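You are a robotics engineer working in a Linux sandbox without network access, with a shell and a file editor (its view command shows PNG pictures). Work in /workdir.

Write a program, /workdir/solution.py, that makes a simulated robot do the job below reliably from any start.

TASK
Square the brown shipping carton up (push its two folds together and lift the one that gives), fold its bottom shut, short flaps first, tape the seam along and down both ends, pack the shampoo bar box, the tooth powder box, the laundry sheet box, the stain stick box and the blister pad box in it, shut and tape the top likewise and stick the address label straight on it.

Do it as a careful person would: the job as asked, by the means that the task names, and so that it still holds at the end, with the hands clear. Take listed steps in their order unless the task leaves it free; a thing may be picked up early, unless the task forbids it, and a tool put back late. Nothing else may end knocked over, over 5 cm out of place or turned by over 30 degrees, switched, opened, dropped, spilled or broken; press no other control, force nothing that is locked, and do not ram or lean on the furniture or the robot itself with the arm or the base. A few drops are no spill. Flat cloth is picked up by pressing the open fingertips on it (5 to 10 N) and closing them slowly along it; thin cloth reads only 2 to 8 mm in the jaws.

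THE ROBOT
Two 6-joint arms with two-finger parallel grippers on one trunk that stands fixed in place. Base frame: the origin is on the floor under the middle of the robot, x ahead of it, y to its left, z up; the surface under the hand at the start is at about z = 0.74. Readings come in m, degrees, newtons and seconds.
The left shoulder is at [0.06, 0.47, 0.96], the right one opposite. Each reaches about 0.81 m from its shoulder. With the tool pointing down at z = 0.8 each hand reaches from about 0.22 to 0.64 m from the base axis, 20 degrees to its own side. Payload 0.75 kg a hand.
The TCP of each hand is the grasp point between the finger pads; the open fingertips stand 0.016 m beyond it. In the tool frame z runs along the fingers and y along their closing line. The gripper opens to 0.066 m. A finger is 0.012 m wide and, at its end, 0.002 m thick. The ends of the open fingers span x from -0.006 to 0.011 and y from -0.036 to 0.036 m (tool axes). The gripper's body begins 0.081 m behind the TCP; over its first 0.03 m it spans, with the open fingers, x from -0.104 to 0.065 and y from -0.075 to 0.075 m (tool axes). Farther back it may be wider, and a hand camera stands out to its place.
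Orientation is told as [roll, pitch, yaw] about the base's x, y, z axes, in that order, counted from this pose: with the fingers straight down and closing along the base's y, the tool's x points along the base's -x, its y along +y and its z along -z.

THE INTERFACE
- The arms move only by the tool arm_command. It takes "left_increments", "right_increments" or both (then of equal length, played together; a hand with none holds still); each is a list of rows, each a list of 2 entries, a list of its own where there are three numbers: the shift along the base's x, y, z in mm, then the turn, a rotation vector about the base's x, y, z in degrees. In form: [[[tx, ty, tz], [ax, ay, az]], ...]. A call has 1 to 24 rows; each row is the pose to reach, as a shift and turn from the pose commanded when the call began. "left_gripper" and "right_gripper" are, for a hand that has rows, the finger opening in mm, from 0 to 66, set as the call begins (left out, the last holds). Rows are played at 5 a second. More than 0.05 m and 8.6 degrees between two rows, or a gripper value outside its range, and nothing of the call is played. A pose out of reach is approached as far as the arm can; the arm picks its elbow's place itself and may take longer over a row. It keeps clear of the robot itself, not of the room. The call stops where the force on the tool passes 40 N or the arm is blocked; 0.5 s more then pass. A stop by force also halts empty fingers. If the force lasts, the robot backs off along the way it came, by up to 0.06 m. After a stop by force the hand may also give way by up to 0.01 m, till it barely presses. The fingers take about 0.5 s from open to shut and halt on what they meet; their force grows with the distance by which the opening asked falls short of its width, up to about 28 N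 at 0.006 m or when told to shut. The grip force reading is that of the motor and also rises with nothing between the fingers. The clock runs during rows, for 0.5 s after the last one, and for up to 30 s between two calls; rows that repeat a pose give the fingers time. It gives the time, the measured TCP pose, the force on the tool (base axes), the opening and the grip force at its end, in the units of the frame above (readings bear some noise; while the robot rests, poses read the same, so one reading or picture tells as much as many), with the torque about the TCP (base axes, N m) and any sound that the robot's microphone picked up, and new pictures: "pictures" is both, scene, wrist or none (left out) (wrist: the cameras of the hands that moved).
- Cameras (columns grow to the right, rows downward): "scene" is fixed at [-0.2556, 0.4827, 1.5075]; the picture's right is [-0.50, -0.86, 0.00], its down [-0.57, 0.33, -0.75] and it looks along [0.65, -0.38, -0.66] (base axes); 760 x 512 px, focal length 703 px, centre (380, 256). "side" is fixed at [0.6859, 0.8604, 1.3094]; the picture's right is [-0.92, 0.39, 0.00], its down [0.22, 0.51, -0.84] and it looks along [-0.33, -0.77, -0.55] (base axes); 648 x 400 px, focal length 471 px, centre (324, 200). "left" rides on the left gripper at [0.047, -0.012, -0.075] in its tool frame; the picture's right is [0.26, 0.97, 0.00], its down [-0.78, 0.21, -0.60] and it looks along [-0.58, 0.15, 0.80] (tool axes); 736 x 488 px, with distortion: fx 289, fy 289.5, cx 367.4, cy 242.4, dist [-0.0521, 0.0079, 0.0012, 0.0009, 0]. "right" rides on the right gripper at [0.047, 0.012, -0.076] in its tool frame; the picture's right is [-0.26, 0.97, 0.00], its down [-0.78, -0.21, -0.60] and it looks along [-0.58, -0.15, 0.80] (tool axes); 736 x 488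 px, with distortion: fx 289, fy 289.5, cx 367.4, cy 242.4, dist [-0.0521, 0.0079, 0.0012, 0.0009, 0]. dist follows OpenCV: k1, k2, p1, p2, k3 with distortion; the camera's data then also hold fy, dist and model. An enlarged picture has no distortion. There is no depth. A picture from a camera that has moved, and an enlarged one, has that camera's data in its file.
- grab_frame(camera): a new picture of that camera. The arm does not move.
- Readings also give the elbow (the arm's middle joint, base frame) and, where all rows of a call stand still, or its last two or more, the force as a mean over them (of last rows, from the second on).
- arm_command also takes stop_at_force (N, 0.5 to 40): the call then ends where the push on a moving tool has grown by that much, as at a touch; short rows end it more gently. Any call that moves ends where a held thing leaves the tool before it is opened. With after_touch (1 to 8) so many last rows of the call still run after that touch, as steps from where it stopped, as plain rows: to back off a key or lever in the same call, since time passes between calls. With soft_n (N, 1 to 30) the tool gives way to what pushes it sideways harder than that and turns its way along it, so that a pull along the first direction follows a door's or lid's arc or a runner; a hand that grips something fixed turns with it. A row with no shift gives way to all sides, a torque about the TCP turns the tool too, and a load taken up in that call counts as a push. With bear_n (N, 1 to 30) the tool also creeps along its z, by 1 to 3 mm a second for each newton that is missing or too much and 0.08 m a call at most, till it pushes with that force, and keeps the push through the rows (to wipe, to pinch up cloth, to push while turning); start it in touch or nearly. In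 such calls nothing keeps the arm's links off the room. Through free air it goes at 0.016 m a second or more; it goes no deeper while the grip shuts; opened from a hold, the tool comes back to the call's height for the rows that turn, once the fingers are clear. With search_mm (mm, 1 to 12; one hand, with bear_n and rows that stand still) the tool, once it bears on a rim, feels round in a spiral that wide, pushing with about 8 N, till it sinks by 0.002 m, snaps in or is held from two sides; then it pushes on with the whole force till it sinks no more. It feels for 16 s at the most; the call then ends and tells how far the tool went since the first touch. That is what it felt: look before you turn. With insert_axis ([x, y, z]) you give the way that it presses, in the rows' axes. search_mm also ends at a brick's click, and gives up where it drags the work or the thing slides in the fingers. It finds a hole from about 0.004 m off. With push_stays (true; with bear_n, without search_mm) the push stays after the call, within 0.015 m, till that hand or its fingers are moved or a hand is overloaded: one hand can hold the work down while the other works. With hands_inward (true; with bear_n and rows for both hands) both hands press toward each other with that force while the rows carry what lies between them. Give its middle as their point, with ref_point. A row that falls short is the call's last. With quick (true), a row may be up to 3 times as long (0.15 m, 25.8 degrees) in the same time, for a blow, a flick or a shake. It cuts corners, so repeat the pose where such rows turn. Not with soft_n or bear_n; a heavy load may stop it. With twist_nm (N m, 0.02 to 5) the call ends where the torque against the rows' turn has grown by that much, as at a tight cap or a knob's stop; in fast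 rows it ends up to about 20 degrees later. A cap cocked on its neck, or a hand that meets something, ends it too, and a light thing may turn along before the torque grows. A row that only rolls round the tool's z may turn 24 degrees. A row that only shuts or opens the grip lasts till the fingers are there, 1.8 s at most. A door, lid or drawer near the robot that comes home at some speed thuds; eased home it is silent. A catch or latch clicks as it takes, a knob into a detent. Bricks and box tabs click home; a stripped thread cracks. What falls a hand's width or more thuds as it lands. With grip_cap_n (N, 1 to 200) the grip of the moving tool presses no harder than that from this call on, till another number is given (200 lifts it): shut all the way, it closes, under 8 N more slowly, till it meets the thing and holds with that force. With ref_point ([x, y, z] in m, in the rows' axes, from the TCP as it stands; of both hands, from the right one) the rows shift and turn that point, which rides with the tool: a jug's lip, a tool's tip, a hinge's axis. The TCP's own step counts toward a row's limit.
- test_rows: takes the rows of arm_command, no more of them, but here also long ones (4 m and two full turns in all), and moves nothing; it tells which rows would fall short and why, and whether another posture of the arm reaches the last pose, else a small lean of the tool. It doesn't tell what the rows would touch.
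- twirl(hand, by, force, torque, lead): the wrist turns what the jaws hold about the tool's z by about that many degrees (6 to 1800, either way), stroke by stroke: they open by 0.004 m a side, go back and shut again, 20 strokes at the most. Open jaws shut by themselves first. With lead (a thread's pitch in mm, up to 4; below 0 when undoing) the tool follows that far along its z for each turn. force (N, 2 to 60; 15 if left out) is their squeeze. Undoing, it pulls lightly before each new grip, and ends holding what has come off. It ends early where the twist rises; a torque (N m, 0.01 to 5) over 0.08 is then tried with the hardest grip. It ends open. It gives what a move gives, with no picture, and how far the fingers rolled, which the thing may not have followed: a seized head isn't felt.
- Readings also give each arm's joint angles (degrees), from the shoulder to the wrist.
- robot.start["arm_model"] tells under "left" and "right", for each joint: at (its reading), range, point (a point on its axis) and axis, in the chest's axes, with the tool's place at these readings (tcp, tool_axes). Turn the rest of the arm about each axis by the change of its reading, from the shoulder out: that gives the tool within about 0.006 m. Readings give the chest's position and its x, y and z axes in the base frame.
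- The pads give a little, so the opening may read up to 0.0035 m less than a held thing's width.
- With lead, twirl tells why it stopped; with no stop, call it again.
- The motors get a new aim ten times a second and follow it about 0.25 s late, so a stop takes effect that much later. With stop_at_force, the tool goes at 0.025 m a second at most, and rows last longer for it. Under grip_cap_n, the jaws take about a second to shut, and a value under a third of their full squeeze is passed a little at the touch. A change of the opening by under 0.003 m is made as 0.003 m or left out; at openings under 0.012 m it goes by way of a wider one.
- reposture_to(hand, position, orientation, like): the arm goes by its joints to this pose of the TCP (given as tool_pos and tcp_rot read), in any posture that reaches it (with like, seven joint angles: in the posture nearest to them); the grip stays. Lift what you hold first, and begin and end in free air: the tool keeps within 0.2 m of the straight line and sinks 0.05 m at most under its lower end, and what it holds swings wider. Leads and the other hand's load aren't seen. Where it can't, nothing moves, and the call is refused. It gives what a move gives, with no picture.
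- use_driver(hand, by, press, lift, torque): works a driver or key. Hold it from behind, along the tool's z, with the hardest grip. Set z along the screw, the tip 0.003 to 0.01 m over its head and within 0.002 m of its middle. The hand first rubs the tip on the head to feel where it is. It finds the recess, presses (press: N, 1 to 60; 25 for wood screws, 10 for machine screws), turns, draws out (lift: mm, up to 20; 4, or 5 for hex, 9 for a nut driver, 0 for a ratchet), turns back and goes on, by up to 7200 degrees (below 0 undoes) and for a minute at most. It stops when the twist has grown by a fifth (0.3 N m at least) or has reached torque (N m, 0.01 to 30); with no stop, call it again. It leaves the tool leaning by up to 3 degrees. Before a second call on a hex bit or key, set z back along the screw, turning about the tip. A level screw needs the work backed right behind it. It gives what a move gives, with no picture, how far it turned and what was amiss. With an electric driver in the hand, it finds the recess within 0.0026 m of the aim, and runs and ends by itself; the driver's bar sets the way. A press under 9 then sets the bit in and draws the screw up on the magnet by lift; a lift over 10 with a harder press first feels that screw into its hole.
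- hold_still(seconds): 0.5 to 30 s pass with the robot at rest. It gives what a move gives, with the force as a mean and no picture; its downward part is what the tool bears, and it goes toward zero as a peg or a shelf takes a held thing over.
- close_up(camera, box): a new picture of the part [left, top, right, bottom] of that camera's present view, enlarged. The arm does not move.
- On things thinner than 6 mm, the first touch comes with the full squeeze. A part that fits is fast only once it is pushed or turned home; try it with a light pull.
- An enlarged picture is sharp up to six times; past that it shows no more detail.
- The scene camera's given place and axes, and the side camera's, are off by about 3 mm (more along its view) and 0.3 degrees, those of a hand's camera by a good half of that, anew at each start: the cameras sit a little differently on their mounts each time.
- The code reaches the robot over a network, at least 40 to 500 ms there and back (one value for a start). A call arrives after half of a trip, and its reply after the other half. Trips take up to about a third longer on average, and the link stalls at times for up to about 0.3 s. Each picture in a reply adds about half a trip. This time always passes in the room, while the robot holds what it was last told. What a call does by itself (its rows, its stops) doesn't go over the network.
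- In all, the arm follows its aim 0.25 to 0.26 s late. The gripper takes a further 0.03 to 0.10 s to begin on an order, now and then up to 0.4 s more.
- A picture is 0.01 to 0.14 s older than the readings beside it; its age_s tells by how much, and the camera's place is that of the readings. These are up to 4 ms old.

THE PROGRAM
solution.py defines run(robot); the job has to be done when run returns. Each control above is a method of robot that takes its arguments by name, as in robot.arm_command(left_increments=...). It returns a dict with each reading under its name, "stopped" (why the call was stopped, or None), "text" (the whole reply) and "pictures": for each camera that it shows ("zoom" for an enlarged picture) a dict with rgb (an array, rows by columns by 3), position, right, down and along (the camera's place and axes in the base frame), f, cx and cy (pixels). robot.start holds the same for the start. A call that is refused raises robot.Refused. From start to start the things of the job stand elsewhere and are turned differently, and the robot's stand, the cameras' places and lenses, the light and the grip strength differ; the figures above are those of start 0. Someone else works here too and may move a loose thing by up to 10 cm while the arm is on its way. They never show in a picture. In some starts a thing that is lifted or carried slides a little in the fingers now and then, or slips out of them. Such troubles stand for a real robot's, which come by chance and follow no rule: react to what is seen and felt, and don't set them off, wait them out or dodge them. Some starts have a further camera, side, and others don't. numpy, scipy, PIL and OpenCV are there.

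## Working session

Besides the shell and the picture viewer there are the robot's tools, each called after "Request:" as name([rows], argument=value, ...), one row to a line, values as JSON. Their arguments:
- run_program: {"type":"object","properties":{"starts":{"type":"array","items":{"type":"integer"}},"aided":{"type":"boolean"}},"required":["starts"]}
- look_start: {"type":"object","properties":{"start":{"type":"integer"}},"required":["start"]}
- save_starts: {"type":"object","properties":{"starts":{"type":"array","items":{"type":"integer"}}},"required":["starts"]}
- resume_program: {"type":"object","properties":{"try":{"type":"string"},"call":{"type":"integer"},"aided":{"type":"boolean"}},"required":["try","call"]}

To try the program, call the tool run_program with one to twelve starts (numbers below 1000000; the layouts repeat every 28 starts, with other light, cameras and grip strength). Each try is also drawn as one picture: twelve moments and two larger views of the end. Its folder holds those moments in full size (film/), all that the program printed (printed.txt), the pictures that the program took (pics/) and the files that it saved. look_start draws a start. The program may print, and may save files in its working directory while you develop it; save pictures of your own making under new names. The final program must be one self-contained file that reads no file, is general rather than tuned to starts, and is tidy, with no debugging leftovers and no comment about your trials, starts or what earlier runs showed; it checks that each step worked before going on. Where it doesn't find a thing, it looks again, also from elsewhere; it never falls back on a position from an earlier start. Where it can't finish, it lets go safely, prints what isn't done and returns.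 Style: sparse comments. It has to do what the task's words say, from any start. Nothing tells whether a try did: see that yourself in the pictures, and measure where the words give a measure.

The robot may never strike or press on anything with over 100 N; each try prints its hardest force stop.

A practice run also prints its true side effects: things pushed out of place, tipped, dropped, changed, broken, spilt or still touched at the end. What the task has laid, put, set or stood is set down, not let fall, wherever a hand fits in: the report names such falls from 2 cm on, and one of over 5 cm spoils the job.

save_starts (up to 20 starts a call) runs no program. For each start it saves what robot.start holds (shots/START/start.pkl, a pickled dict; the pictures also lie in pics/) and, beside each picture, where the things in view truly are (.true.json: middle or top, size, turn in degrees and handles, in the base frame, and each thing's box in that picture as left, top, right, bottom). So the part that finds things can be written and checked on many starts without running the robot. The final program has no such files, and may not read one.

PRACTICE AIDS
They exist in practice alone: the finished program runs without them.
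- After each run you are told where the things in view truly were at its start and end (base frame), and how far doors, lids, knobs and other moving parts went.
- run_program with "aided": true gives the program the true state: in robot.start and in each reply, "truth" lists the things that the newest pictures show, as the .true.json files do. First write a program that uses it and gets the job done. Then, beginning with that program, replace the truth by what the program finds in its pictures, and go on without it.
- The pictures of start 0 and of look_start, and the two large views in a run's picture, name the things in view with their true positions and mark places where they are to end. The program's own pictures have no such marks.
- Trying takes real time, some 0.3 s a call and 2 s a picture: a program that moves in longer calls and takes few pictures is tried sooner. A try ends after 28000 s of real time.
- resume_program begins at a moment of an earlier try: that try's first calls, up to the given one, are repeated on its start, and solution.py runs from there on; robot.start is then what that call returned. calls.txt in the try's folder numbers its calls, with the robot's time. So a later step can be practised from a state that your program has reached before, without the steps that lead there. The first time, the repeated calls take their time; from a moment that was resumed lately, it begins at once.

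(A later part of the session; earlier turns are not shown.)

```bash
cd /workdir; cat src/i_boxes.py src/j_square.py
```

```text
ANY_GRIP = range(0, 51, 10), (0, 0.014, 0.028)
# In the order of packing: the hand's pitches and shifts on the box, the carton's end that it goes to, and its lean there.
STOWAGE = {"shampoo bar": ((23, 18), (0.012, 0.018), 1, 20), "tooth powder": ((31, 26), (0.005, 0.015), 1, -20),
           "blister pad": ((-3, -8, 2), (-0.016, -0.023), -1, 20), "stain stick": ((0, -6, 4), (-0.018, -0.028), -1, -20),
           "laundry sheet": ((14, 8, 20, 28), (0, 0.012, -0.012), 0, 0)}


def box_grip(box, pitch, shift):
    """The hand in the box's frame, leaning toward its x."""
    R, top = hand(0, 90 - pitch), box.size[2] / 2
    return Pose((-shift, 0, max(0.005 - top, top - 0.026) - (fingers(0.066) @ R.T)[:, 2].min()), R)


def jaws_for(box):
    return min(box.size[1] + 0.022, 0.066)


def best_grip(arm, box, blocks, pitches, shifts):
    """The roomiest way to take a box: the box as it will be held, and the hand in its frame."""
    best = -np.inf, None
    for pitch, shift in grid(pitches, shifts):
        grip, worth = box_grip(box, pitch, shift), -0.1 * abs(pitch - pitches[0]) - 100 * abs(shift - shifts[0])
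        for held in (box.pose, box.pose.turned(Z, 180)) if worth + 10 > best[0] else ():
            gap, margin = arm.room(held @ grip, jaws_for(box), blocks)
            score = worth + min(1000 * gap - 2, margin - 3, 10)
            if gap > 0.002 and margin > 3 and score > best[0]:
                best = score, (Block(held, box.size), grip)
    return best[1]


def footprint(box):
    return box.pose @ (grid(np.linspace(-0.5, 0.5, 5), (-0.5, 0, 0.5), [-0.4]) * box.size)


class Handling(Watching):
    """Picks boxes up and puts them aside."""

    def sighted(self, arm, name, box):
        """The box as it shows from close by."""
        views = [self.picture(arm.name)]
        seen = find_box(views, name, box) or find_box(views + self.look(box.pose.p, 0.15, ()), name, box)
        self.boxes[name] = seen or box
        if not seen or seen.size[2] != box.size[2] or np.any(np.array(seen.pose.gap(box.pose)) > (0.015, 12)):
            raise Trouble(f"the {name} box is not where it was")
        return seen

    def still_there(self, arm, name, box):
        views = [self.picture(arm.name)]
        if share_of(views, box, BARE, BROWN) > max(0.45, 3 * share_of(views, box, BOXES[name][0])):
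            raise Trouble(f"the {name} box has been moved")

    def pick(self, arm, name, box, grip):
        """Take a box after a last look at it, and lift it clear of the others."""
        blocks, grasp, jaws = self.obstacles(name), box.pose @ grip, jaws_for(box)
        backs = [grasp.moved(up * Z - back * grasp.R[:, 2]) for back, up in ((0.1, 0.01), (0.07, 0.05), (0.04, 0.08))]
        aloof = next((p for p in backs if np.all(np.array(arm.room(p, jaws, blocks)) > (0.006, 3))), backs[-1])
        arm.point = vec(0, 0, 0)
        self.swing(**{arm.name: aloof}, grip={arm.name: 66})
        self.settle(arm, within=0.0015)
        box = self.sighted(arm, name, box)
        grasp = box.pose @ grip
        self.move(**{arm.name: grasp.moved(0.005 * Z - 0.04 * grasp.R[:, 2])}, grip={arm.name: 1000 * jaws}, rest=1)
        self.settle(arm, within=0.0015)
        self.still_there(arm, name, box)
        self.move(**{arm.name: grasp}, speed=0.06)
        self.move(grip={arm.name: 0}, rest=4, grip_cap_n=9)
        if not -0.008 < arm.width - box.size[1] < 0.005:
            raise Trouble(f"the jaws missed the {name} box")
        arm.load, arm.held, arm.cargo = [(-0.7 * Z, vec(0, 0, 0))], [Block(grip.inv(), box.size)], name
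        self.move(**{arm.name: grasp.moved(0.055 * Z)})

    def set_down(self, arm, pose, jaws):
        self.move(**{arm.name: pose.moved(0.012 * Z)}, speed=0.1)
        self.settle(arm, within=0.002)
        if arm.width < 0.015:
            raise Trouble(f"the {arm.cargo} box slipped out")
        self.move(**{arm.name: pose}, speed=0.04)
        arm.empty()
        self.move(grip={arm.name: 1000 * jaws}, rest=2, grip_cap_n=200)

    def put_down(self, arm, there):
        """Set the box in the hand down on the table."""
        name, goal = arm.cargo, there.pose @ arm.held[0].pose.inv()
        self.swing(**{arm.name: goal.moved(0.055 * Z)})
        self.set_down(arm, goal, jaws_for(there))
        self.boxes[name] = there
        self.move(**{arm.name: [goal.moved(-0.04 * goal.R[:, 2]), goal.moved(0.06 * Z - 0.08 * goal.R[:, 2])]})

    def handy(self, name, box):
        """How the left hand can take a box for packing while the carton stands at the work place."""
        upright = [] if self.carton else [Block((0, 0, 0.095), (0.26, 0.19, 0.19)).at(self.place)]
        return best_grip(self.left, box, self.obstacles(name) + upright, *STOWAGE[name][:2])

    def parking(self, arm, name, box, grip, zones):
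        """A free place for a box that is handy for the left hand. The right hand passes it on by way of the flat carton."""
        blocks, shoulder, spots = self.obstacles(name), self.left.chain.shoulder, []
        relay = arm is self.right and self.flat
        taken = blocks if relay else blocks + [Block(zone.pose, zone.size - 0.01) for zone in zones]
        for spot in self.flat @ grid(np.arange(-0.15, 0.16, 0.03), (-0.06, 0, 0.06), [0.011]) if relay else grid(
                np.arange(self.edge.p[0] + 0.06, 0.67, 0.02), np.arange(-0.1, 0.68, 0.02), [TABLE]):
            for turn in (0, 25, -25, 50, -50, 90, -90):
                there = Block(level(*spot + box.size[2] / 2 * Z, heading(spot - shoulder) + turn), box.size)
                gap = min(b.distance(footprint(there)).min() for b in taken)
                if gap > 0.018 and (relay or Plan.read(self.bare, footprint(Block(there.pose, box.size + 0.03))).mean() > 0.9):
                    spots.append((min(gap, 0.05) - 0.2 * abs(norm((spot - shoulder)[:2]) - 0.42) - 0.0001 * abs(turn), there))
        for _, there in sorted(spots, key=lambda s: -s[0]):
            if np.all(np.array(arm.room(there.pose @ grip, jaws_for(box), blocks)) > (0.008, 10)):
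                if self.handy(name, there) if arm is self.left else best_grip(self.left, there, blocks, ANY_GRIP[0], [0]):
                    return there

    def pull_in(self, arm, name, far):
        """Press the farther finger's pad on a box that lies too far out, and draw it toward the shoulder."""
        box, blocks = self.boxes[name], self.obstacles(name)
        out = heading(box.pose.p - arm.chain.shoulder)
        way, options = toward(out), []
        for dip, side, near in grid((62, 56, 50, 44), (1, -1), (0, 0.005, 0.01)):
            jaws = min((box.size[2] - 0.006) / sincos(dip)[1], 0.066)
            pose = tip_at(box.pose.p + box.size[2] / 2 * Z - near * way, hand(out, dip, 90 * side), y=side * jaws / 2)
            gap, margin = np.min([arm.room(pose.moved(d), jaws, blocks) for d in (-0.005 * Z, -far * way)], 0)
            clear = box.distance(pose @ (fingers(jaws)[:6] * (1, side, 1))).min()
            options.append((min(1000 * gap, margin, 1000 * clear, 4) - 100 * near + 0.01 * dip, pose, jaws, side))
        _, pose, jaws, side = max(options, key=lambda option: option[0])
        arm.point = vec(0.0025, side * jaws / 2, 0.016)
        self.swing(**{arm.name: pose.moved(0.02 * Z - 0.08 * pose.R[:, 2])}, grip={arm.name: 66})
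        self.settle(arm, within=0.0015)
        seen = self.sighted(arm, name, box)
        pose = pose.moved(seen.pose.p - box.pose.p)
        self.move(**{arm.name: pose.moved(0.012 * Z - 0.005 * way)}, grip={arm.name: 1000 * jaws}, speed=0.1)
        self.settle(arm, within=0.0015)
        self.still_there(arm, name, seen)
        self.move(**{arm.name: pose}, push={arm.name: -6 * Z}, speed=0.03)
        self.move(**{arm.name: pose.moved(-far * way)}, speed=0.05, may_stop=True)
        self.move(**{arm.name: arm.goal.moved(0.08 * Z - 0.02 * way)}, push={arm.name: 0})
        self.boxes[name] = Block(box.pose.moved(-far * way), box.size)

    def put_aside(self, names, lanes=()):
        """Move the first of these boxes that can be taken to a better place, or else make one easier to take. Gives whether it did."""
        for arm, name in [(arm, name) for arm in self.arms.values() for name in names]:
            way = best_grip(arm, self.boxes[name], self.obstacles(name), *ANY_GRIP)
            there = way and self.parking(arm, name, *way, [*self.zones, *lanes])
            if there:
                self.pick(arm, name, *way)
                self.put_down(arm, there)
                return True
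        for name in names:
            box = self.boxes[name]
            arm = min(self.arms.values(), key=lambda arm: norm(box.pose.p - arm.chain.shoulder))
            out = (box.pose.p - arm.chain.shoulder) * (1, 1, 0)
            takeable = lambda far: best_grip(arm, Block(box.pose.moved(-far * unit(out)), box.size), [], *ANY_GRIP)
            far = next((far + 0.02 * (far > 0) for far in np.arange(0, 0.15, 0.015) if takeable(far)), 0)
            lane = Block(level(*box.pose.p - (far + 0.02) / 2 * unit(out), heading(out)), (far + 0.08, box.size[0] + 0.02, 0.1))
            others = [other for other in self.boxes if other != name and lane.distance(footprint(self.boxes[other])).min() < 0.03 * (not far)]
            if others and not lanes and self.put_aside(others, [lane]):
                return True
            if self.flat:  # The lower finger goes ahead of the box and must not push the flat carton off the table.
                far = min(far, FLAT.at(self.flat).distance(box.pose.p) + self.flat.p[0] - self.edge.p[0] - 0.115)
            if far > 0.02:
                self.pull_in(arm, name, far)
                return True
        return False

    def find_boxes(self):
        """Look for the boxes that are still on the table. Gives the names of those that don't show."""
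        if self.right.goal.p[1] > -0.25:
            self.swing(right=Pose((0.35, -0.35, 1.03), hand(0, 90)))
        views = self.past_carton(self.look(hands=()))
        for x, y in ((0.33, 0.33), (0.48, 0.24), (0.46, 0.48), (0.42, 0.1)):
            self.swing(Pose((x, y, 1.04), hand(0, 90)), grip={"left": 66}, rest=1)
            views += self.past_carton([self.picture("left")])
            found = {name: find_box(views, name, box) for name, box in self.boxes.items()}
            self.boxes.update({name: box for name, box in found.items() if box})
            if all(found.values()):
                break
        self.flat = self.flat and (find_flat(views) or self.flat)
        return [name for name, box in found.items() if not box]
class Squaring(Handling):
    def choose_place(self):
        """The work place, where the carton can turn clear of the gun, and where the flat carton should lie for squaring."""
        x, gun = max(0.37, self.edge.p[0] + 0.102), [b.at(self.gun) for b in GUN_HULL]
        y = next((y for y in np.arange(max(x - 0.41, 0) / 2, 0.1, 0.01) if min(b.distance(vec(x, y, GUN_LEVEL)) for b in gun) > 0.168), 0.1)
        self.place = level(x, y, TABLE, -90)
        spots = [level(x, y, TABLE, -90) for y in np.arange(0, 0.16, 0.005)]
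        self.berth = next((spot for spot in spots if self.lies_well(spot.moved((0.01, -0.012, 0)))), spots[-1])

    def lies_well(self, flat):
        rim = np.vstack([grid([0.2], np.linspace(-HALF, HALF, 9), [0.02]), grid([0.235], (-0.03, 0, 0.03), [0.02])])
        clear = min(b.at(self.gun).distance(flat @ rim).min() for b in GUN_HULL) > 0.008
        return clear and abs(wrap(flat.yaw + 90)) < 9 and abs(flat.p[0] - self.place.p[0]) < 0.035 and -0.03 < flat.p[1] < self.place.p[1] + 0.1

    def make_room(self):
        """Put aside the boxes that are in the carton's way or that the left hand can't take as they lie."""
        self.choose_place()
        for _ in range(12):
            if self.zones:
                self.find_boxes()
            end = self.flat if self.lies_well(self.flat) else self.berth
            self.zones = [FLAT.at(self.flat.blend(end, s)) for s in (0, 0.25, 0.5, 0.75, 1)]
            self.zones += [Block((-0.22, 0, 0), (0.05, 0.09, 0.1)).at(end), Block((0, 0, 0), (0.33, 0.33, 0.1)).at(self.place)]
            amiss = [name for name, box in self.boxes.items()
                     if min(zone.distance(footprint(box)).min() for zone in self.zones) < 0.004 or not self.handy(name, box)]
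            if not self.put_aside(amiss):
                return

    def drag(self, flat, goal):
        """Press a fingertip of each hand on the flat carton and slide it toward the goal."""
        end = flat.blend(goal, 50 / max(50, flat.gap(goal)[1]))
        pressing = lambda arm, p: tip_at(p, hand(heading(p - arm.chain.shoulder), 77), 0.0075)
        spots = grid(np.linspace(-0.175, 0.175, 11), np.linspace(-0.105, 0.105, 7), [0.008])
        ends = np.array([flat @ spots, flat.blend(end, 0.5) @ spots, end @ spots])
        ease = [np.array([min(arm.ease([pressing(arm, p) for p in way]), 20, 500 * (way[:, 0].min() - max(self.edge.p[0] + 0.01, 0.27))) for way in ends.swapaxes(0, 1)])
                - 30 * np.abs(spots[:, 1]) for arm in self.arms.values()]
        apart = (ends[:, :, None, 1] - ends[:, None, :, 1]).min(0)
        worth = np.minimum(np.minimum.outer(*ease), 200 * (apart - 0.15)) + 10 * apart
        chosen = spots[list(np.unravel_index(worth.argmax(), worth.shape))]
        at = lambda s, up=0.0: [pressing(arm, flat.blend(end, s) @ p + up * Z) for arm, p in zip(self.arms.values(), chosen)]
        self.touch_with((0.0075, 0, 0.016))
        self.swing(*at(0, 0.08), grip=each(0))
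        self.move(*at(0, 0.012), speed=0.1)
        self.settle(self.left, self.right, within=0.002)
        self.feel(self.left, self.right, first=0.012, reach=0.027)
        chosen[:, 2] = [arm.tip[2] - TABLE for arm in self.arms.values()]
        pulls = {name: 2 * unit(end @ p - flat @ p) - 5 * Z for name, p in zip(HANDS, chosen)}
        self.move(*at(0), push=pulls)
        self.both([at(s) for s in np.linspace(0, 1, 7)[1:]], speed=0.06)
        self.move(push=each(0))
        self.move(*at(1, 0.06))
        self.flat = end

    def slide_flat(self):
        for _ in range(5):
            if self.lies_well(self.see_flat()) or np.all(np.array(self.flat.gap(self.berth)) < (0.008, 3)):
                return
            self.drag(self.flat, self.berth)
        raise Trouble("the flat carton can't be slid to the work place")

    def square(self, flat, over=137):
        """Push the folds together, lift the right one, and bend the corners well past square so that they stay open."""
        left, right, e, jaws = self.left, self.right, flat.R[:, 0], 0.022
        self.touch_with((0.0075, 0, 0.016), (0.0025, -jaws / 2, 0.016))
        stop = lambda p, dip=66: tip_at(p, hand(flat.yaw, dip, 180), 0.0075)
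        hook = lambda p, dip=76: tip_at(p, hand(flat.yaw + 180, dip, 90), 0.0025, -jaws / 2)
        arc = lambda angle: SHORT * (sincos(angle)[1] * e + sincos(angle)[0] * Z)
        heel, toe = flat @ vec(-(LONG + SHORT) / 2, 0, 0.0041), flat @ vec((LONG + SHORT) / 2, 0, 0.002)
        self.swing(stop(heel - 0.012 * e + 0.09 * Z), hook(toe + 0.006 * e + 0.09 * Z), grip={"left": 60, "right": 1000 * jaws})
        self.move(stop(heel - 0.012 * e + 0.012 * Z), hook(toe + 0.006 * e + 0.018 * Z), speed=0.1)
        self.settle(left, right, within=0.002)
        seen = find_flat(self.look(flat.p, 0.3))
        if seen and norm(seen.p - flat.p) > 0.015:
            raise Trouble("the flat carton has been moved")
        self.feel(left, right, first=0.012, reach=0.03)
        heel[2], toe[2] = left.tip[2], right.tip[2] + 0.0066
        # The left fingertip has to meet the lower of the two layers, or it holds the upper one down.
        for dip, rise, force in ((71, 0, 14), (66, -0.001, 16), (75, 0.001, 16)):
            low = heel + 0.01 * (sincos(dip)[1] - sincos(66)[1]) * Z
            self.move(stop(low - 0.012 * e + 0.0015 * Z, dip), hook(toe + 0.006 * e + rise * Z), speed=0.04)
            self.settle(right, within=0.0007)
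            self.move([stop(low - 0.007 * e, dip), stop(low, dip)], hook(toe + rise * Z), speed=0.02)
            self.move(push={"left": 7 * e - 2 * Z, "right": -7 * e})
            span = (right.tip - left.tip) @ e
            self.move(right=hook(toe + arc(10) - arc(2)), speed=0.04, push={"left": force * e - 2 * Z, "right": -force * e})
            self.move(stop(heel + 0.0005 * Z), [hook(toe + arc(t) - arc(2)) for t in (21, 31)], speed=0.05, push={"left": 6.5 * e - Z, "right": -6.5 * e})
            if 0.017 < span - (right.tip - left.tip) @ e < 0.035:
                break
            self.move(right=[hook(toe + arc(15) - arc(2)), hook(toe + 0.002 * Z)], speed=0.06, push={"left": 2 * e, "right": -2 * e})
            self.move(push=each(0))
        else:
            raise Trouble("the carton did not open")
        shift = ((left.tip - heel) @ e) * e
        heel, pivot = heel + shift + 0.0007 * Z, toe + shift - arc(2)
        slid = lambda angle: min(0.13, (arc(31) - arc(angle)) @ e) * e
        for angles, force in ((np.linspace(31, 45, 4), 4), (np.linspace(45, 84, 7), 3)):
            self.move([stop(heel + slid(t), np.interp(t, [50, 84], [66, 58])) for t in angles[1:]],
                      [hook(pivot + slid(t) + arc(t), np.interp(t, [31, 84], [76, 70])) for t in angles[1:]],
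                      speed=0.07, push={"left": force * e, "right": -force * unit(pivot + arc(angles[-1]) - heel)})
        angle = np.degrees(np.arccos(np.clip((SHORT + (right.tip - left.tip) @ e - span) / SHORT, -1, 1)))
        self.move(push={"right": -2 * e})
        self.feel(right, first=0.003, reach=0.015)
        pivot = right.tip - arc(angle) - 0.006 * Z
        self.move(right=hook(pivot + arc(angle), 70), speed=0.03)
        self.move(left.goal.moved(0.003 * Z - 0.02 * e), speed=0.04, push={"left": 0})
        self.move(left.goal.moved(-0.22 * left.goal.R[:, 2]))
        bent = lambda t, slack=0.0: hook(pivot + arc(t) * (1 + slack), np.interp(t, [100, over], [70, 62]))
        self.move(right=[bent(t) for t in np.linspace(angle, over, 13)[1:]], speed=0.06)
        self.move(right=[bent(t, (over - t) / 500) for t in np.linspace(over, 95, 7)[1:]], speed=0.06, push={"right": 0})
        self.move(right=[right.goal.moved(0.03 * (Z + e)), right.goal.moved(0.08 * Z + 0.06 * e)])
        return Carton(Pose(pivot - 0.1 * e, flat.R @ rot(X, 90)), 73)

    def open_carton(self):
        if not self.carton:
            self.slide_flat()
            self.see_carton(self.square(self.flat), skew=15)
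        self.flat = None

    def stand(self):
        """Pinch the lying tube by its upper flap, hang it up and set it on its far flaps."""
        arm, tube = self.right, self.carton
        if tube.standing:
            return
        upright = Carton(self.place, tube.corner).resting()
        pinches = [Pose((along, CARD / 2, FLAP - 0.016), rot(Y, lean) @ aim(-Z, -Y)) for along, lean in ((0, 30), (0, 40), (0.015, 45), (0.03, 50))]
        pinch = next((p for p in pinches if arm.ease([upright.flap(BACK, 0) @ p]) > 3), pinches[-1])
        held = lambda carton, bend: carton.flap(BACK, -bend) @ pinch
        start, back = held(tube, 18), 0.05 * tube.pose.R[:, 2]
        arm.point = vec(0, 0, 0)
        self.swing(right=start.moved(back + 0.11 * Z), grip={"right": 55})
        self.move(right=[start.moved(back - 0.016 * Z), start.moved(-0.016 * Z)], speed=0.12)
        self.move(right=start, grip={"right": 0}, speed=0.03, rest=3)
        self.carton = upright
        leg = upright.hinge(FRONT, -1) @ (FLAP * Z)
        tilted = lambda angle, bend: held(upright, bend).turned(upright.pose.R[:, 0], angle, leg)
        arch = [(start.blend(tilted(22, 16).moved(0.015 * Z), s), np.sin(np.pi * s)) for s in np.linspace(0.02, 1, 16)]
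        paths = [[pose.moved(0.05 * bulge ** 0.5 * Z).turned(Z, -twist * bulge) for pose, bulge in arch] for twist in (0, 7, 14, 21)]
        path = max(paths, key=lambda path: min(arm.ease(path), 10))
        self.move(right=[start.moved(0.02 * Z)] + path, speed=0.12, turn=25)
        self.move(right=[tilted(22, 16), tilted(11, 8), tilted(0, 0).moved(-0.001 * Z)], speed=0.06)
        self.move(grip={"right": 40}, rest=2)
        self.move(right=arm.goal.moved(0.04 * Z - 0.05 * Y))
        self.see_carton(upright, skew=8)
```

```bash
cd /workdir; cat src/k_fold.py src/m_turn.py src/n_pack.py src/o_job.py
```

```text
def on_short_flaps(carton, angle, out=0.0, up=0.0):
    """Each hand's lower pad against a short flap."""
    return [tip_at(carton.flap(k, angle) @ vec(0, CARD + out, 0.062) + up * Z, hand(heading(-carton.hinge(k).R[:, 1]), 62, 90), y=-0.016)
            for k in (LEFT, RIGHT)]


def across_corners(carton, roll, jaws, up=(0, 0), along=0.085):
    """Each hand's jaws round one end of a long flap, the lower finger lying on the short flap."""
    return [carton.hinge(k) @ tip_at(vec(-along, -0.05, h - 0.004), hand(0, 30, roll + flip), y=side * jaws / 2)
            for k, flip, side, h in zip((BACK, FRONT), (180, 0), (1, -1), np.zeros(2) + up)]


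def on_long_flaps(carton, angle, out=0.0, up=0.0):
    return [tip_at(carton.flap(k, angle) @ vec(-0.012, CARD + out + 0.005 * sincos(angle)[1], 0.066) + up * Z, hand(carton.yaw + turn, 47, 180))
            for k, turn in ((BACK, -8), (FRONT, 168))]


def astride_seam(carton, along, up=0.0):
    return tip_at(carton.pose @ vec(along, 0, TOP + up), hand(carton.yaw, 47, 180), -0.0025)


class Folding(Squaring):
    def fold_short(self):
        tube = self.carton
        at = lambda angle, **where: on_short_flaps(tube.but(corner=np.interp(angle, [15, 60], [tube.corner, 88])), angle, **where)
        self.touch_with((0.0025, 0, 0.016))
        self.swing(*at(0, out=0.016, up=0.06), grip=each(32))
        self.move(*at(0, out=0.016), speed=0.08)
        self.both([at(angle) for angle in (0, 15, 30, 45, 60)], speed=0.04)
        self.both([at(angle) for angle in (80, 100, 112)], speed=0.06, rest=3)
        self.both([at(90), at(60), at(60, up=0.09)], speed=0.1)
        self.see_carton(tube.but(corner=88, upper=SHORT_IN), flaps=(4, 12, 4, 12))
        if self.carton.upper[[LEFT, RIGHT]].min() < 30:
            raise Trouble("a short flap stands up")

    def break_long(self):
        """Hold the short flaps down and bend the long flaps in over their edges."""
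        carton = self.carton
        at = partial(across_corners, carton)
        self.touch_with((0.0025, 0.033, 0.016), (0.0025, -0.033, 0.016))
        self.swing(*at(10, 0.066, 0.1), grip=each(66))
        self.settle(self.left, self.right, within=0.002)
        self.both([at(10, 0.066, 0.04), at(10, 0.066, 0.01)], speed=0.08)
        self.move(*at(22, 0.066, -0.004), push=each(-14 * Z), speed=0.03)
        up = vec(self.left.tip[2], self.right.tip[2]) - carton.pose.p[2] - HALF_SHORT
        for rolls in ((22, 35, 50), (60, 72), (84, 96)):
            self.both([at(roll, 0.066, up) for roll in rolls], turn=25)
        for jaws in (56, 46):
            self.both([at(96, jaws / 1000, up)], grip=each(jaws), rest=4)
        self.both([at(80, 0.066, up + 0.004)], grip=each(66), push=each(0))
        self.both([at(70, 0.066, up + 0.008, 0.1), at(70, 0.066, up + 0.02, 0.14), at(70, 0.066, 0.06, 0.175)], speed=0.08)
        self.see_carton(carton.but(upper=LONG_IN), flaps=(15, 8, 15, 8))
        if self.carton.upper[[FRONT, BACK]].min() < 20:
            raise Trouble("a long flap is caught behind the short ones")

    def shut_long(self):
        """Push the long flaps down. The left hand stays on the seam."""
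        carton = self.carton
        at = partial(on_long_flaps, carton)
        self.touch_with((0.0025, 0, 0.016))
        self.swing(*at(32, out=0.018, up=0.05), grip=each(0))
        self.move(*at(32, out=0.018), speed=0.1)
        self.both([at(angle) for angle in (32, 45, 60, 78, 93)], speed=0.05)
        self.left.point = vec(-0.0025, 0, 0.016)
        self.move([astride_seam(carton, *key) for key in ((-0.04, 0.006), (-0.08, 0.006), (-0.08, 0))], grip={"left": 50}, speed=0.05)
        self.move(push={"left": -20 * Z})
        self.move(right=self.right.goal.moved(0.08 * Z + 0.04 * carton.pose.R[:, 0]))
        if self.left.tip[2] > carton.pose.p[2] + TOP + 0.01:
            raise Trouble("the long flaps don't go down")
        self.carton = carton.but(corner=90, upper=SHUT)
        self.swing(right=self.facing(self.right, carton.pose.p + (-0.06, -0.28, 0.21), carton.pose.p), grip={"right": 66}, rest=1)
        self.glance()

    def hold_seam(self):
        self.left.point = vec(-0.0025, 0, 0.016)
        self.swing(astride_seam(self.carton, -0.08, 0.05), grip={"left": 56})
        self.move(astride_seam(self.carton, -0.08), speed=0.06)
        self.move(push={"left": -20 * Z})

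    def leave_seam(self):
        self.move(push={"left": 0})
        self.move(self.left.goal.moved(0.08 * Z))
def round_corners(pose, corner, dip, out=0.0, up=0.0):
    """Each hand's jaws astride one of two opposite upright edges."""
    way = pose.R @ unit(np.sign(corner))
    return [tip_at(pose @ (side * corner) + side * (out - 0.011) * way + (HALF_LONG - 0.018 + up) * Z,
                   aim(toward(-50 * side, dip), -side * np.cross(Z, way))) for side in (1, -1)]


class Turning(Taping):
    def shove(self, turn=0.0):
        """Bring the carton to the work place, caught by two opposite edges, and turn it half round if `turn` is -180."""
        goal = self.place.yaw + turn
        for _ in range(6):
            start = self.carton.pose
            todo, shift = wrap(goal - start.yaw + 100) - 100, (self.place.p - start.p) * (1, 1, 0)
            if abs(todo) < 7 and norm(shift) < 0.025:
                self.carton = self.carton.but(pose=start.turned(Z, -turn), upper=np.roll(self.carton.upper, 2 * bool(turn)))
                return
            todo += np.clip(todo / 2, -5, 5)
            corners = grid((-1, 1), (-1, 1), [0]) * (LONG / 2 + CARD, SHORT / 2 + CARD, 0)
            bearings = np.array([heading(start.R @ c) for c in corners])
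            turns = np.clip(bearings + todo, 35, 150) - bearings
            k = np.argmin(np.abs(turns - todo) + 1e3 * (np.abs(bearings - 95) > 62) + 0.01 * np.abs(bearings - 90))
            pose = lambda s: start.turned(Z, s * turns[k]).moved(s * shift)
            reached = lambda dip: all(arm.ease(way) > 3 for arm, way in zip(self.arms.values(), zip(*[round_corners(pose(s), corners[k], dip, 0.012, 0.04) for s in (0, 1)])))
            dip = next(filter(reached, (77, 73, 69, 65)), 61)
            at = lambda s, **where: round_corners(pose(s), corners[k], dip, **where)
            self.touch_with((0.0025, 0, 0.016))
            self.swing(*at(0, out=0.012, up=0.05), grip=each(56))
            self.both([at(0, out=0.012), at(0)], speed=0.06)
            self.carton = self.carton.but(pose=pose(0.5))
            self.both([at(s) for s in np.linspace(0, 1, 9)[1:]], speed=0.08)
            self.both([at(1, out=0.012), at(1, out=0.012, up=0.05)], speed=0.1)
            self.see_carton(self.carton.but(pose=pose(0.95)))
        raise Trouble("the carton can't be turned")

    def roll_over(self, end, result, spot, dip):
        """Squeeze the carton's ends between the fingertips and roll it on by a quarter turn. They grip only when nearly square to the card."""
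        carton, start = self.carton, self.carton.pose

        def at(pose, out=0.0, up=0.0):
            return [(pose @ tip_at(vec(side * (LONG / 2 + CARD + out), 0.049, spot), hand(90 + 90 * side, dip, 180))).moved(up * Z) for side in (-1, 1)]

        aloft = lambda s: carton.but(pose=start.blend(end, s)).resting().pose.moved(0.022 * Z)
        squeeze = lambda pose, force: {"left": force * pose.R[:, 0], "right": -force * pose.R[:, 0]}
        self.touch_with((0.0025, 0, 0.016))
        self.swing(*at(start, 0.025, 0.03), grip=each(42))
        self.move(*at(start, 0.015))
        self.settle(self.left, self.right)
        self.move(*at(start), speed=0.03)
        self.move(push=squeeze(start, 8))
        self.carton = result
        self.both([at(aloft(0))], speed=0.04)
        self.both([at(aloft(s)) for s in np.linspace(0, 1, 10)[1:]], speed=0.08, turn=30, push=squeeze(end, 8))
        self.both([at(end)], speed=0.03)
        self.move(push=each(0))
        self.both([at(end, 0.018), at(end, 0.025, 0.03)], speed=0.08)
        self.see_carton()

    def lay_over(self):
        if self.carton.standing:
            lying = self.carton.but(pose=self.place.moved(-0.03 * X).turned(-Y, 90)).resting()
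            self.roll_over(lying.pose, lying, 0.028, 6)

    def set_upright(self):
        if not self.carton.standing:
            self.place = level(max(0.38, self.edge.p[0] + 0.07), max(0.02, self.place.p[1]), TABLE, -90)
            upright = Carton(self.place, lower=SHUT).resting()
            self.roll_over(upright.pose.turned(-Y, 180), upright, -0.058, -11)
LABEL_SPOT = level(0, -0.04, TOP, 180)


def stowed(carton, box, grip, end, roll):
    """Where the hand sets a box down in the carton: in a corner, leaning by `roll`, or across the others."""
    pose = Pose((0, 0, 0), rot(X, roll) if end else rot(Z, 22))
    body = pose @ grip @ BODY
    low, high = body.min(0), body.max(0)
    along = np.clip(end * (0.105 - box.size[0] / 2 - 0.005 * (end > 0)), -0.108 - low[0], 0.108 - high[0])
    floor = -0.045 if end else -0.01
    return carton.pose @ pose.moved((along, -(low[1] + high[1]) / 2, floor - Block(pose, box.size).corners()[:, 2].min())) @ grip


def by_label(turn, dip, back=0.0, up=0.0):
    """The hand at the label's near end, in the label's frame."""
    return tip_at(vec(-0.039 - back, 0, up), rot(Y, dip) @ turn)


class Packing(Turning):
    def stow(self, box, grip, end, roll):
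        arm = self.left

        def entry():
            inside, (way, side, _) = stowed(self.carton, box, grip, end, roll), self.carton.pose.R.T
            mouth = inside.moved((0.865 - inside.p[2]) * Z - 0.003 * np.sign(roll) * side)
            overs = [mouth.moved(0.115 * Z).turned(side, -lean).moved(-0.0012 * lean * way * (end > 0)) for lean in range(0, 25, 4)]
            return inside, mouth, next((p for p in overs if arm.chain.solve(p)[1] > 12), overs[-1])

        self.move(arm.drawn_in(arm.goal.moved((0.97 - arm.goal.p[2]) * Z)))
        self.swing(entry()[2])
        self.settle(arm, within=0.002)
        self.glance()
        inside, mouth, over = entry()
        self.move([over, mouth], speed=0.1)
        self.move(inside.moved(0.04 * Z), speed=0.06)
        self.set_down(arm, inside, min(jaws_for(box), box.size[1] + 0.013))
        self.move([inside.moved(0.04 * Z), mouth, over], speed=0.12)

    def is_packed(self, name):
        """Whether the box shows inside the carton."""
        middle = self.carton.pose.p
        self.swing(self.facing(self.left, middle + (0, 0.02, 0.23), middle), grip={"left": 66}, rest=1)
        floor = self.carton.pose @ grid(np.arange(-0.115, 0.116, 0.003), np.arange(-0.08, 0.081, 0.003), [-0.01])
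        return np.sum(self.picture("left").kinds_at(floor) == BOXES[name][0]) > 15

    def pack(self, name):
        self.zones = [Block((0, 0, 0), (0.33, 0.33, 0.1)).at(self.place)]
        for _ in range(5):
            if name in self.find_boxes():
                break
            way = self.handy(name, self.boxes[name])
            if way:
                self.pick(self.left, name, *way)
                self.stow(*way, *STOWAGE[name][2:])
                break
            if not self.put_aside([name]):
                raise Trouble(f"the {name} box can't be taken")
        if not self.is_packed(name):
            raise Trouble(f"the {name} box is not in the carton")
        del self.boxes[name]

    def take_label(self, spot):
        """Pinch the label's free end and peel it off."""
        arm, best = self.right, None
        self.see_label()
        way, blocks = self.label.R[:, 0], [b.at(self.gun) for b in GUN_HULL] + [self.carton.hull()]
        for yaw, roll, dip in grid(range(-40, 41, 10), (90, -90), (20, 28, 36, 44)):
            turn = rot(Z, yaw) @ hand(0, 0, roll)
            grasp = self.label @ by_label(turn, dip)
            poses = [grasp, grasp.moved(-0.035 * way), grasp.moved(0.1 * Z - 0.035 * way), spot @ by_label(turn, 25, 0.07), spot @ by_label(turn, 20, 0, 0.1)]
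            worth = min(arm.ease(poses), 15, *(1000 * arm.room(p, 0.03, blocks)[0] for p in poses[:2])) - 0.1 * abs(yaw) - 0.3 * dip
            if not best or worth > best[0]:
                best = worth, turn, grasp
        _, self.label_turn, grasp = best
        arm.point = vec(0.0025, 0, 0.016)
        self.swing(right=grasp.moved(0.1 * Z - 0.035 * way), grip={"right": 30})
        self.move(right=grasp.moved(-0.035 * way))
        self.settle(arm, tries=2)
        self.move(right=grasp, speed=0.04)
        self.move(grip={"right": 0}, rest=4)
        arm.cargo = "label"
        self.move(right=[grasp.moved(0.015 * Z - 0.01 * way), grasp.moved(0.05 * Z - 0.03 * way)], speed=0.035)
        self.move(right=grasp.moved(0.12 * Z - 0.03 * way), speed=0.06)

    def stick_label(self):
        """Lay the label beside the tape, far end first, and dab it down."""
        spot = self.carton.pose @ LABEL_SPOT
        if not self.right.cargo:
            self.take_label(spot)
        at = lambda back, up, dip: spot @ by_label(self.label_turn, dip, back, up)
        dab = lambda u, up=0.0: spot @ tip_at(vec(-u, 0, up), hand(180, 47, 180), -0.0025)
        self.left.point = vec(-0.0025, 0, 0.016)
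        self.swing(dab(-0.1, 0.07), at(-0.018, 0.1, 20), grip={"left": 50}, speed=0.12)
        self.settle(self.right)
        self.move(right=[at(-0.018, 0.052, 20), at(-0.012, 0.04, 21), at(-0.005, 0.025, 23), at(0, 0.008, 25)], speed=0.03)
        self.move([dab(-0.045, 0.03), dab(-0.045)], speed=0.06)
        self.move(push={"left": -5 * Z})
        self.right.empty()
        self.move(right=at(0, 0.013, 25), grip={"right": 12}, rest=2)
        self.move(right=at(0.025, 0.013, 25), speed=0.02)
        self.move(right=[at(0.07, 0.03, 25), at(0.1, 0.12, 40)], speed=0.06)
        for u, jaws in ((-0.015, 50), (0.015, 50), (0.045, 50), (0.045, 0), (0.015, 0), (-0.015, 0), (-0.045, 0)):
            self.move(self.left.goal.moved(0.015 * Z), push={"left": 0})
            self.move(dab(u, 0.015), grip={"left": jaws})
            self.move(dab(u), push={"left": -6 * Z}, speed=0.04)
        self.move(self.left.goal.moved(0.08 * Z), push={"left": 0})
        self.see_carton()
        if share_of(self.look(spot.p), LABEL.at(self.carton.pose @ LABEL_SPOT), WHITE, BARE) < 0.5:
            raise Trouble("the label is not on the carton")
class Job(Packing):
    def __init__(self, robot):
        super().__init__(robot)
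        self.gun_place, self.gun_fell, self.grip, self.label_turn = None, False, HANGING, None

    def steps(self):
        def closing(side):
            return [(f"fold the {side}'s short flaps", self.fold_short), (f"bend the {side}'s long flaps in", self.break_long),
                    (f"shut the {side}", self.shut_long), (f"tape the {side}'s first half", partial(self.tape_half, -1)),
                    ("turn the carton", partial(self.shove, -180)), (f"tape the {side}'s second half", partial(self.tape_half, 0.02))]

        return [("learn the arms", self.learn_arms), ("find the things", self.survey), ("make room", self.make_room),
                ("square the carton up", self.open_carton), ("stand it on end", self.stand), *closing("bottom"),
                ("lay the carton over", self.lay_over), ("set it upright", self.set_upright),
                *[(f"pack the {name} box", partial(self.pack, name)) for name in STOWAGE], *closing("top"), ("stick the label on", self.stick_label)]

    def open_free_hands(self, jaws):
        free = [name for name, arm in self.arms.items() if not arm.cargo]
        if free:
            self.move(grip=dict.fromkeys(free, jaws), rest=2, may_stop=True, grip_cap_n=200)

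    def back_off(self):
        """Take the hands away from whatever they touch."""
        self.move(push=each(0), rest=2, may_stop=True)
        for arm in self.arms.values():
            if arm.cargo not in (None, "label") and arm.width < 0.012:
                self.gun_fell |= arm.cargo == "gun"
                arm.empty()
        self.open_free_hands(50)
        ways = []
        for arm in self.arms.values():
            back = arm.goal.moved((0.01 * Z - 0.03 * arm.goal.R[:, 2]) * (arm.goal.p[2] < 1.02))
            rise = max(np.clip(back.p[2] + 0.1, 0.98, 1.1) - back.p[2], 0)
            ways.append([back, arm.drawn_in(back.moved(rise * Z))])
        self.move(*ways, speed=0.08, may_stop=True)

    def unload(self):
        """Put back what the hands hold."""
        for arm in self.arms.values():
            if arm.cargo == "gun":
                self.put_gun()
            if arm.cargo in self.boxes:
                self.put_down(arm, self.boxes[arm.cargo])

    def recover(self, before):
        """Free the hands and see how things stand. The carton may still be as it was before the step."""
        self.back_off()
        self.unload()
        if self.carton:
            try:
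                self.see_carton(skew=15 if self.flat else 5, flaps=15, others=[before] if before else [])
            except Trouble:
                self.carton = None if self.flat else self.carton
                raise

    def attempt(self, step):
        """Gives None once the step has worked, else what went wrong last."""
        before = self.carton
        for k in range(5):
            try:
                if k:
                    self.recover(before)
                step()
                return None
            except (Trouble, self.robot.Refused) as trouble:
                why = str(trouble)
        with suppress(Trouble, self.robot.Refused):
            self.back_off()
            self.unload()
        return why

    def work(self):
        steps = self.steps()
        for k, (_, step) in enumerate(steps):
            why = self.attempt(step)
            if why:
                print(f"Gave up: {why}. Not done:", "; ".join(what for what, _ in steps[k:]))
                return


def run(robot):
    Job(robot).work()
```

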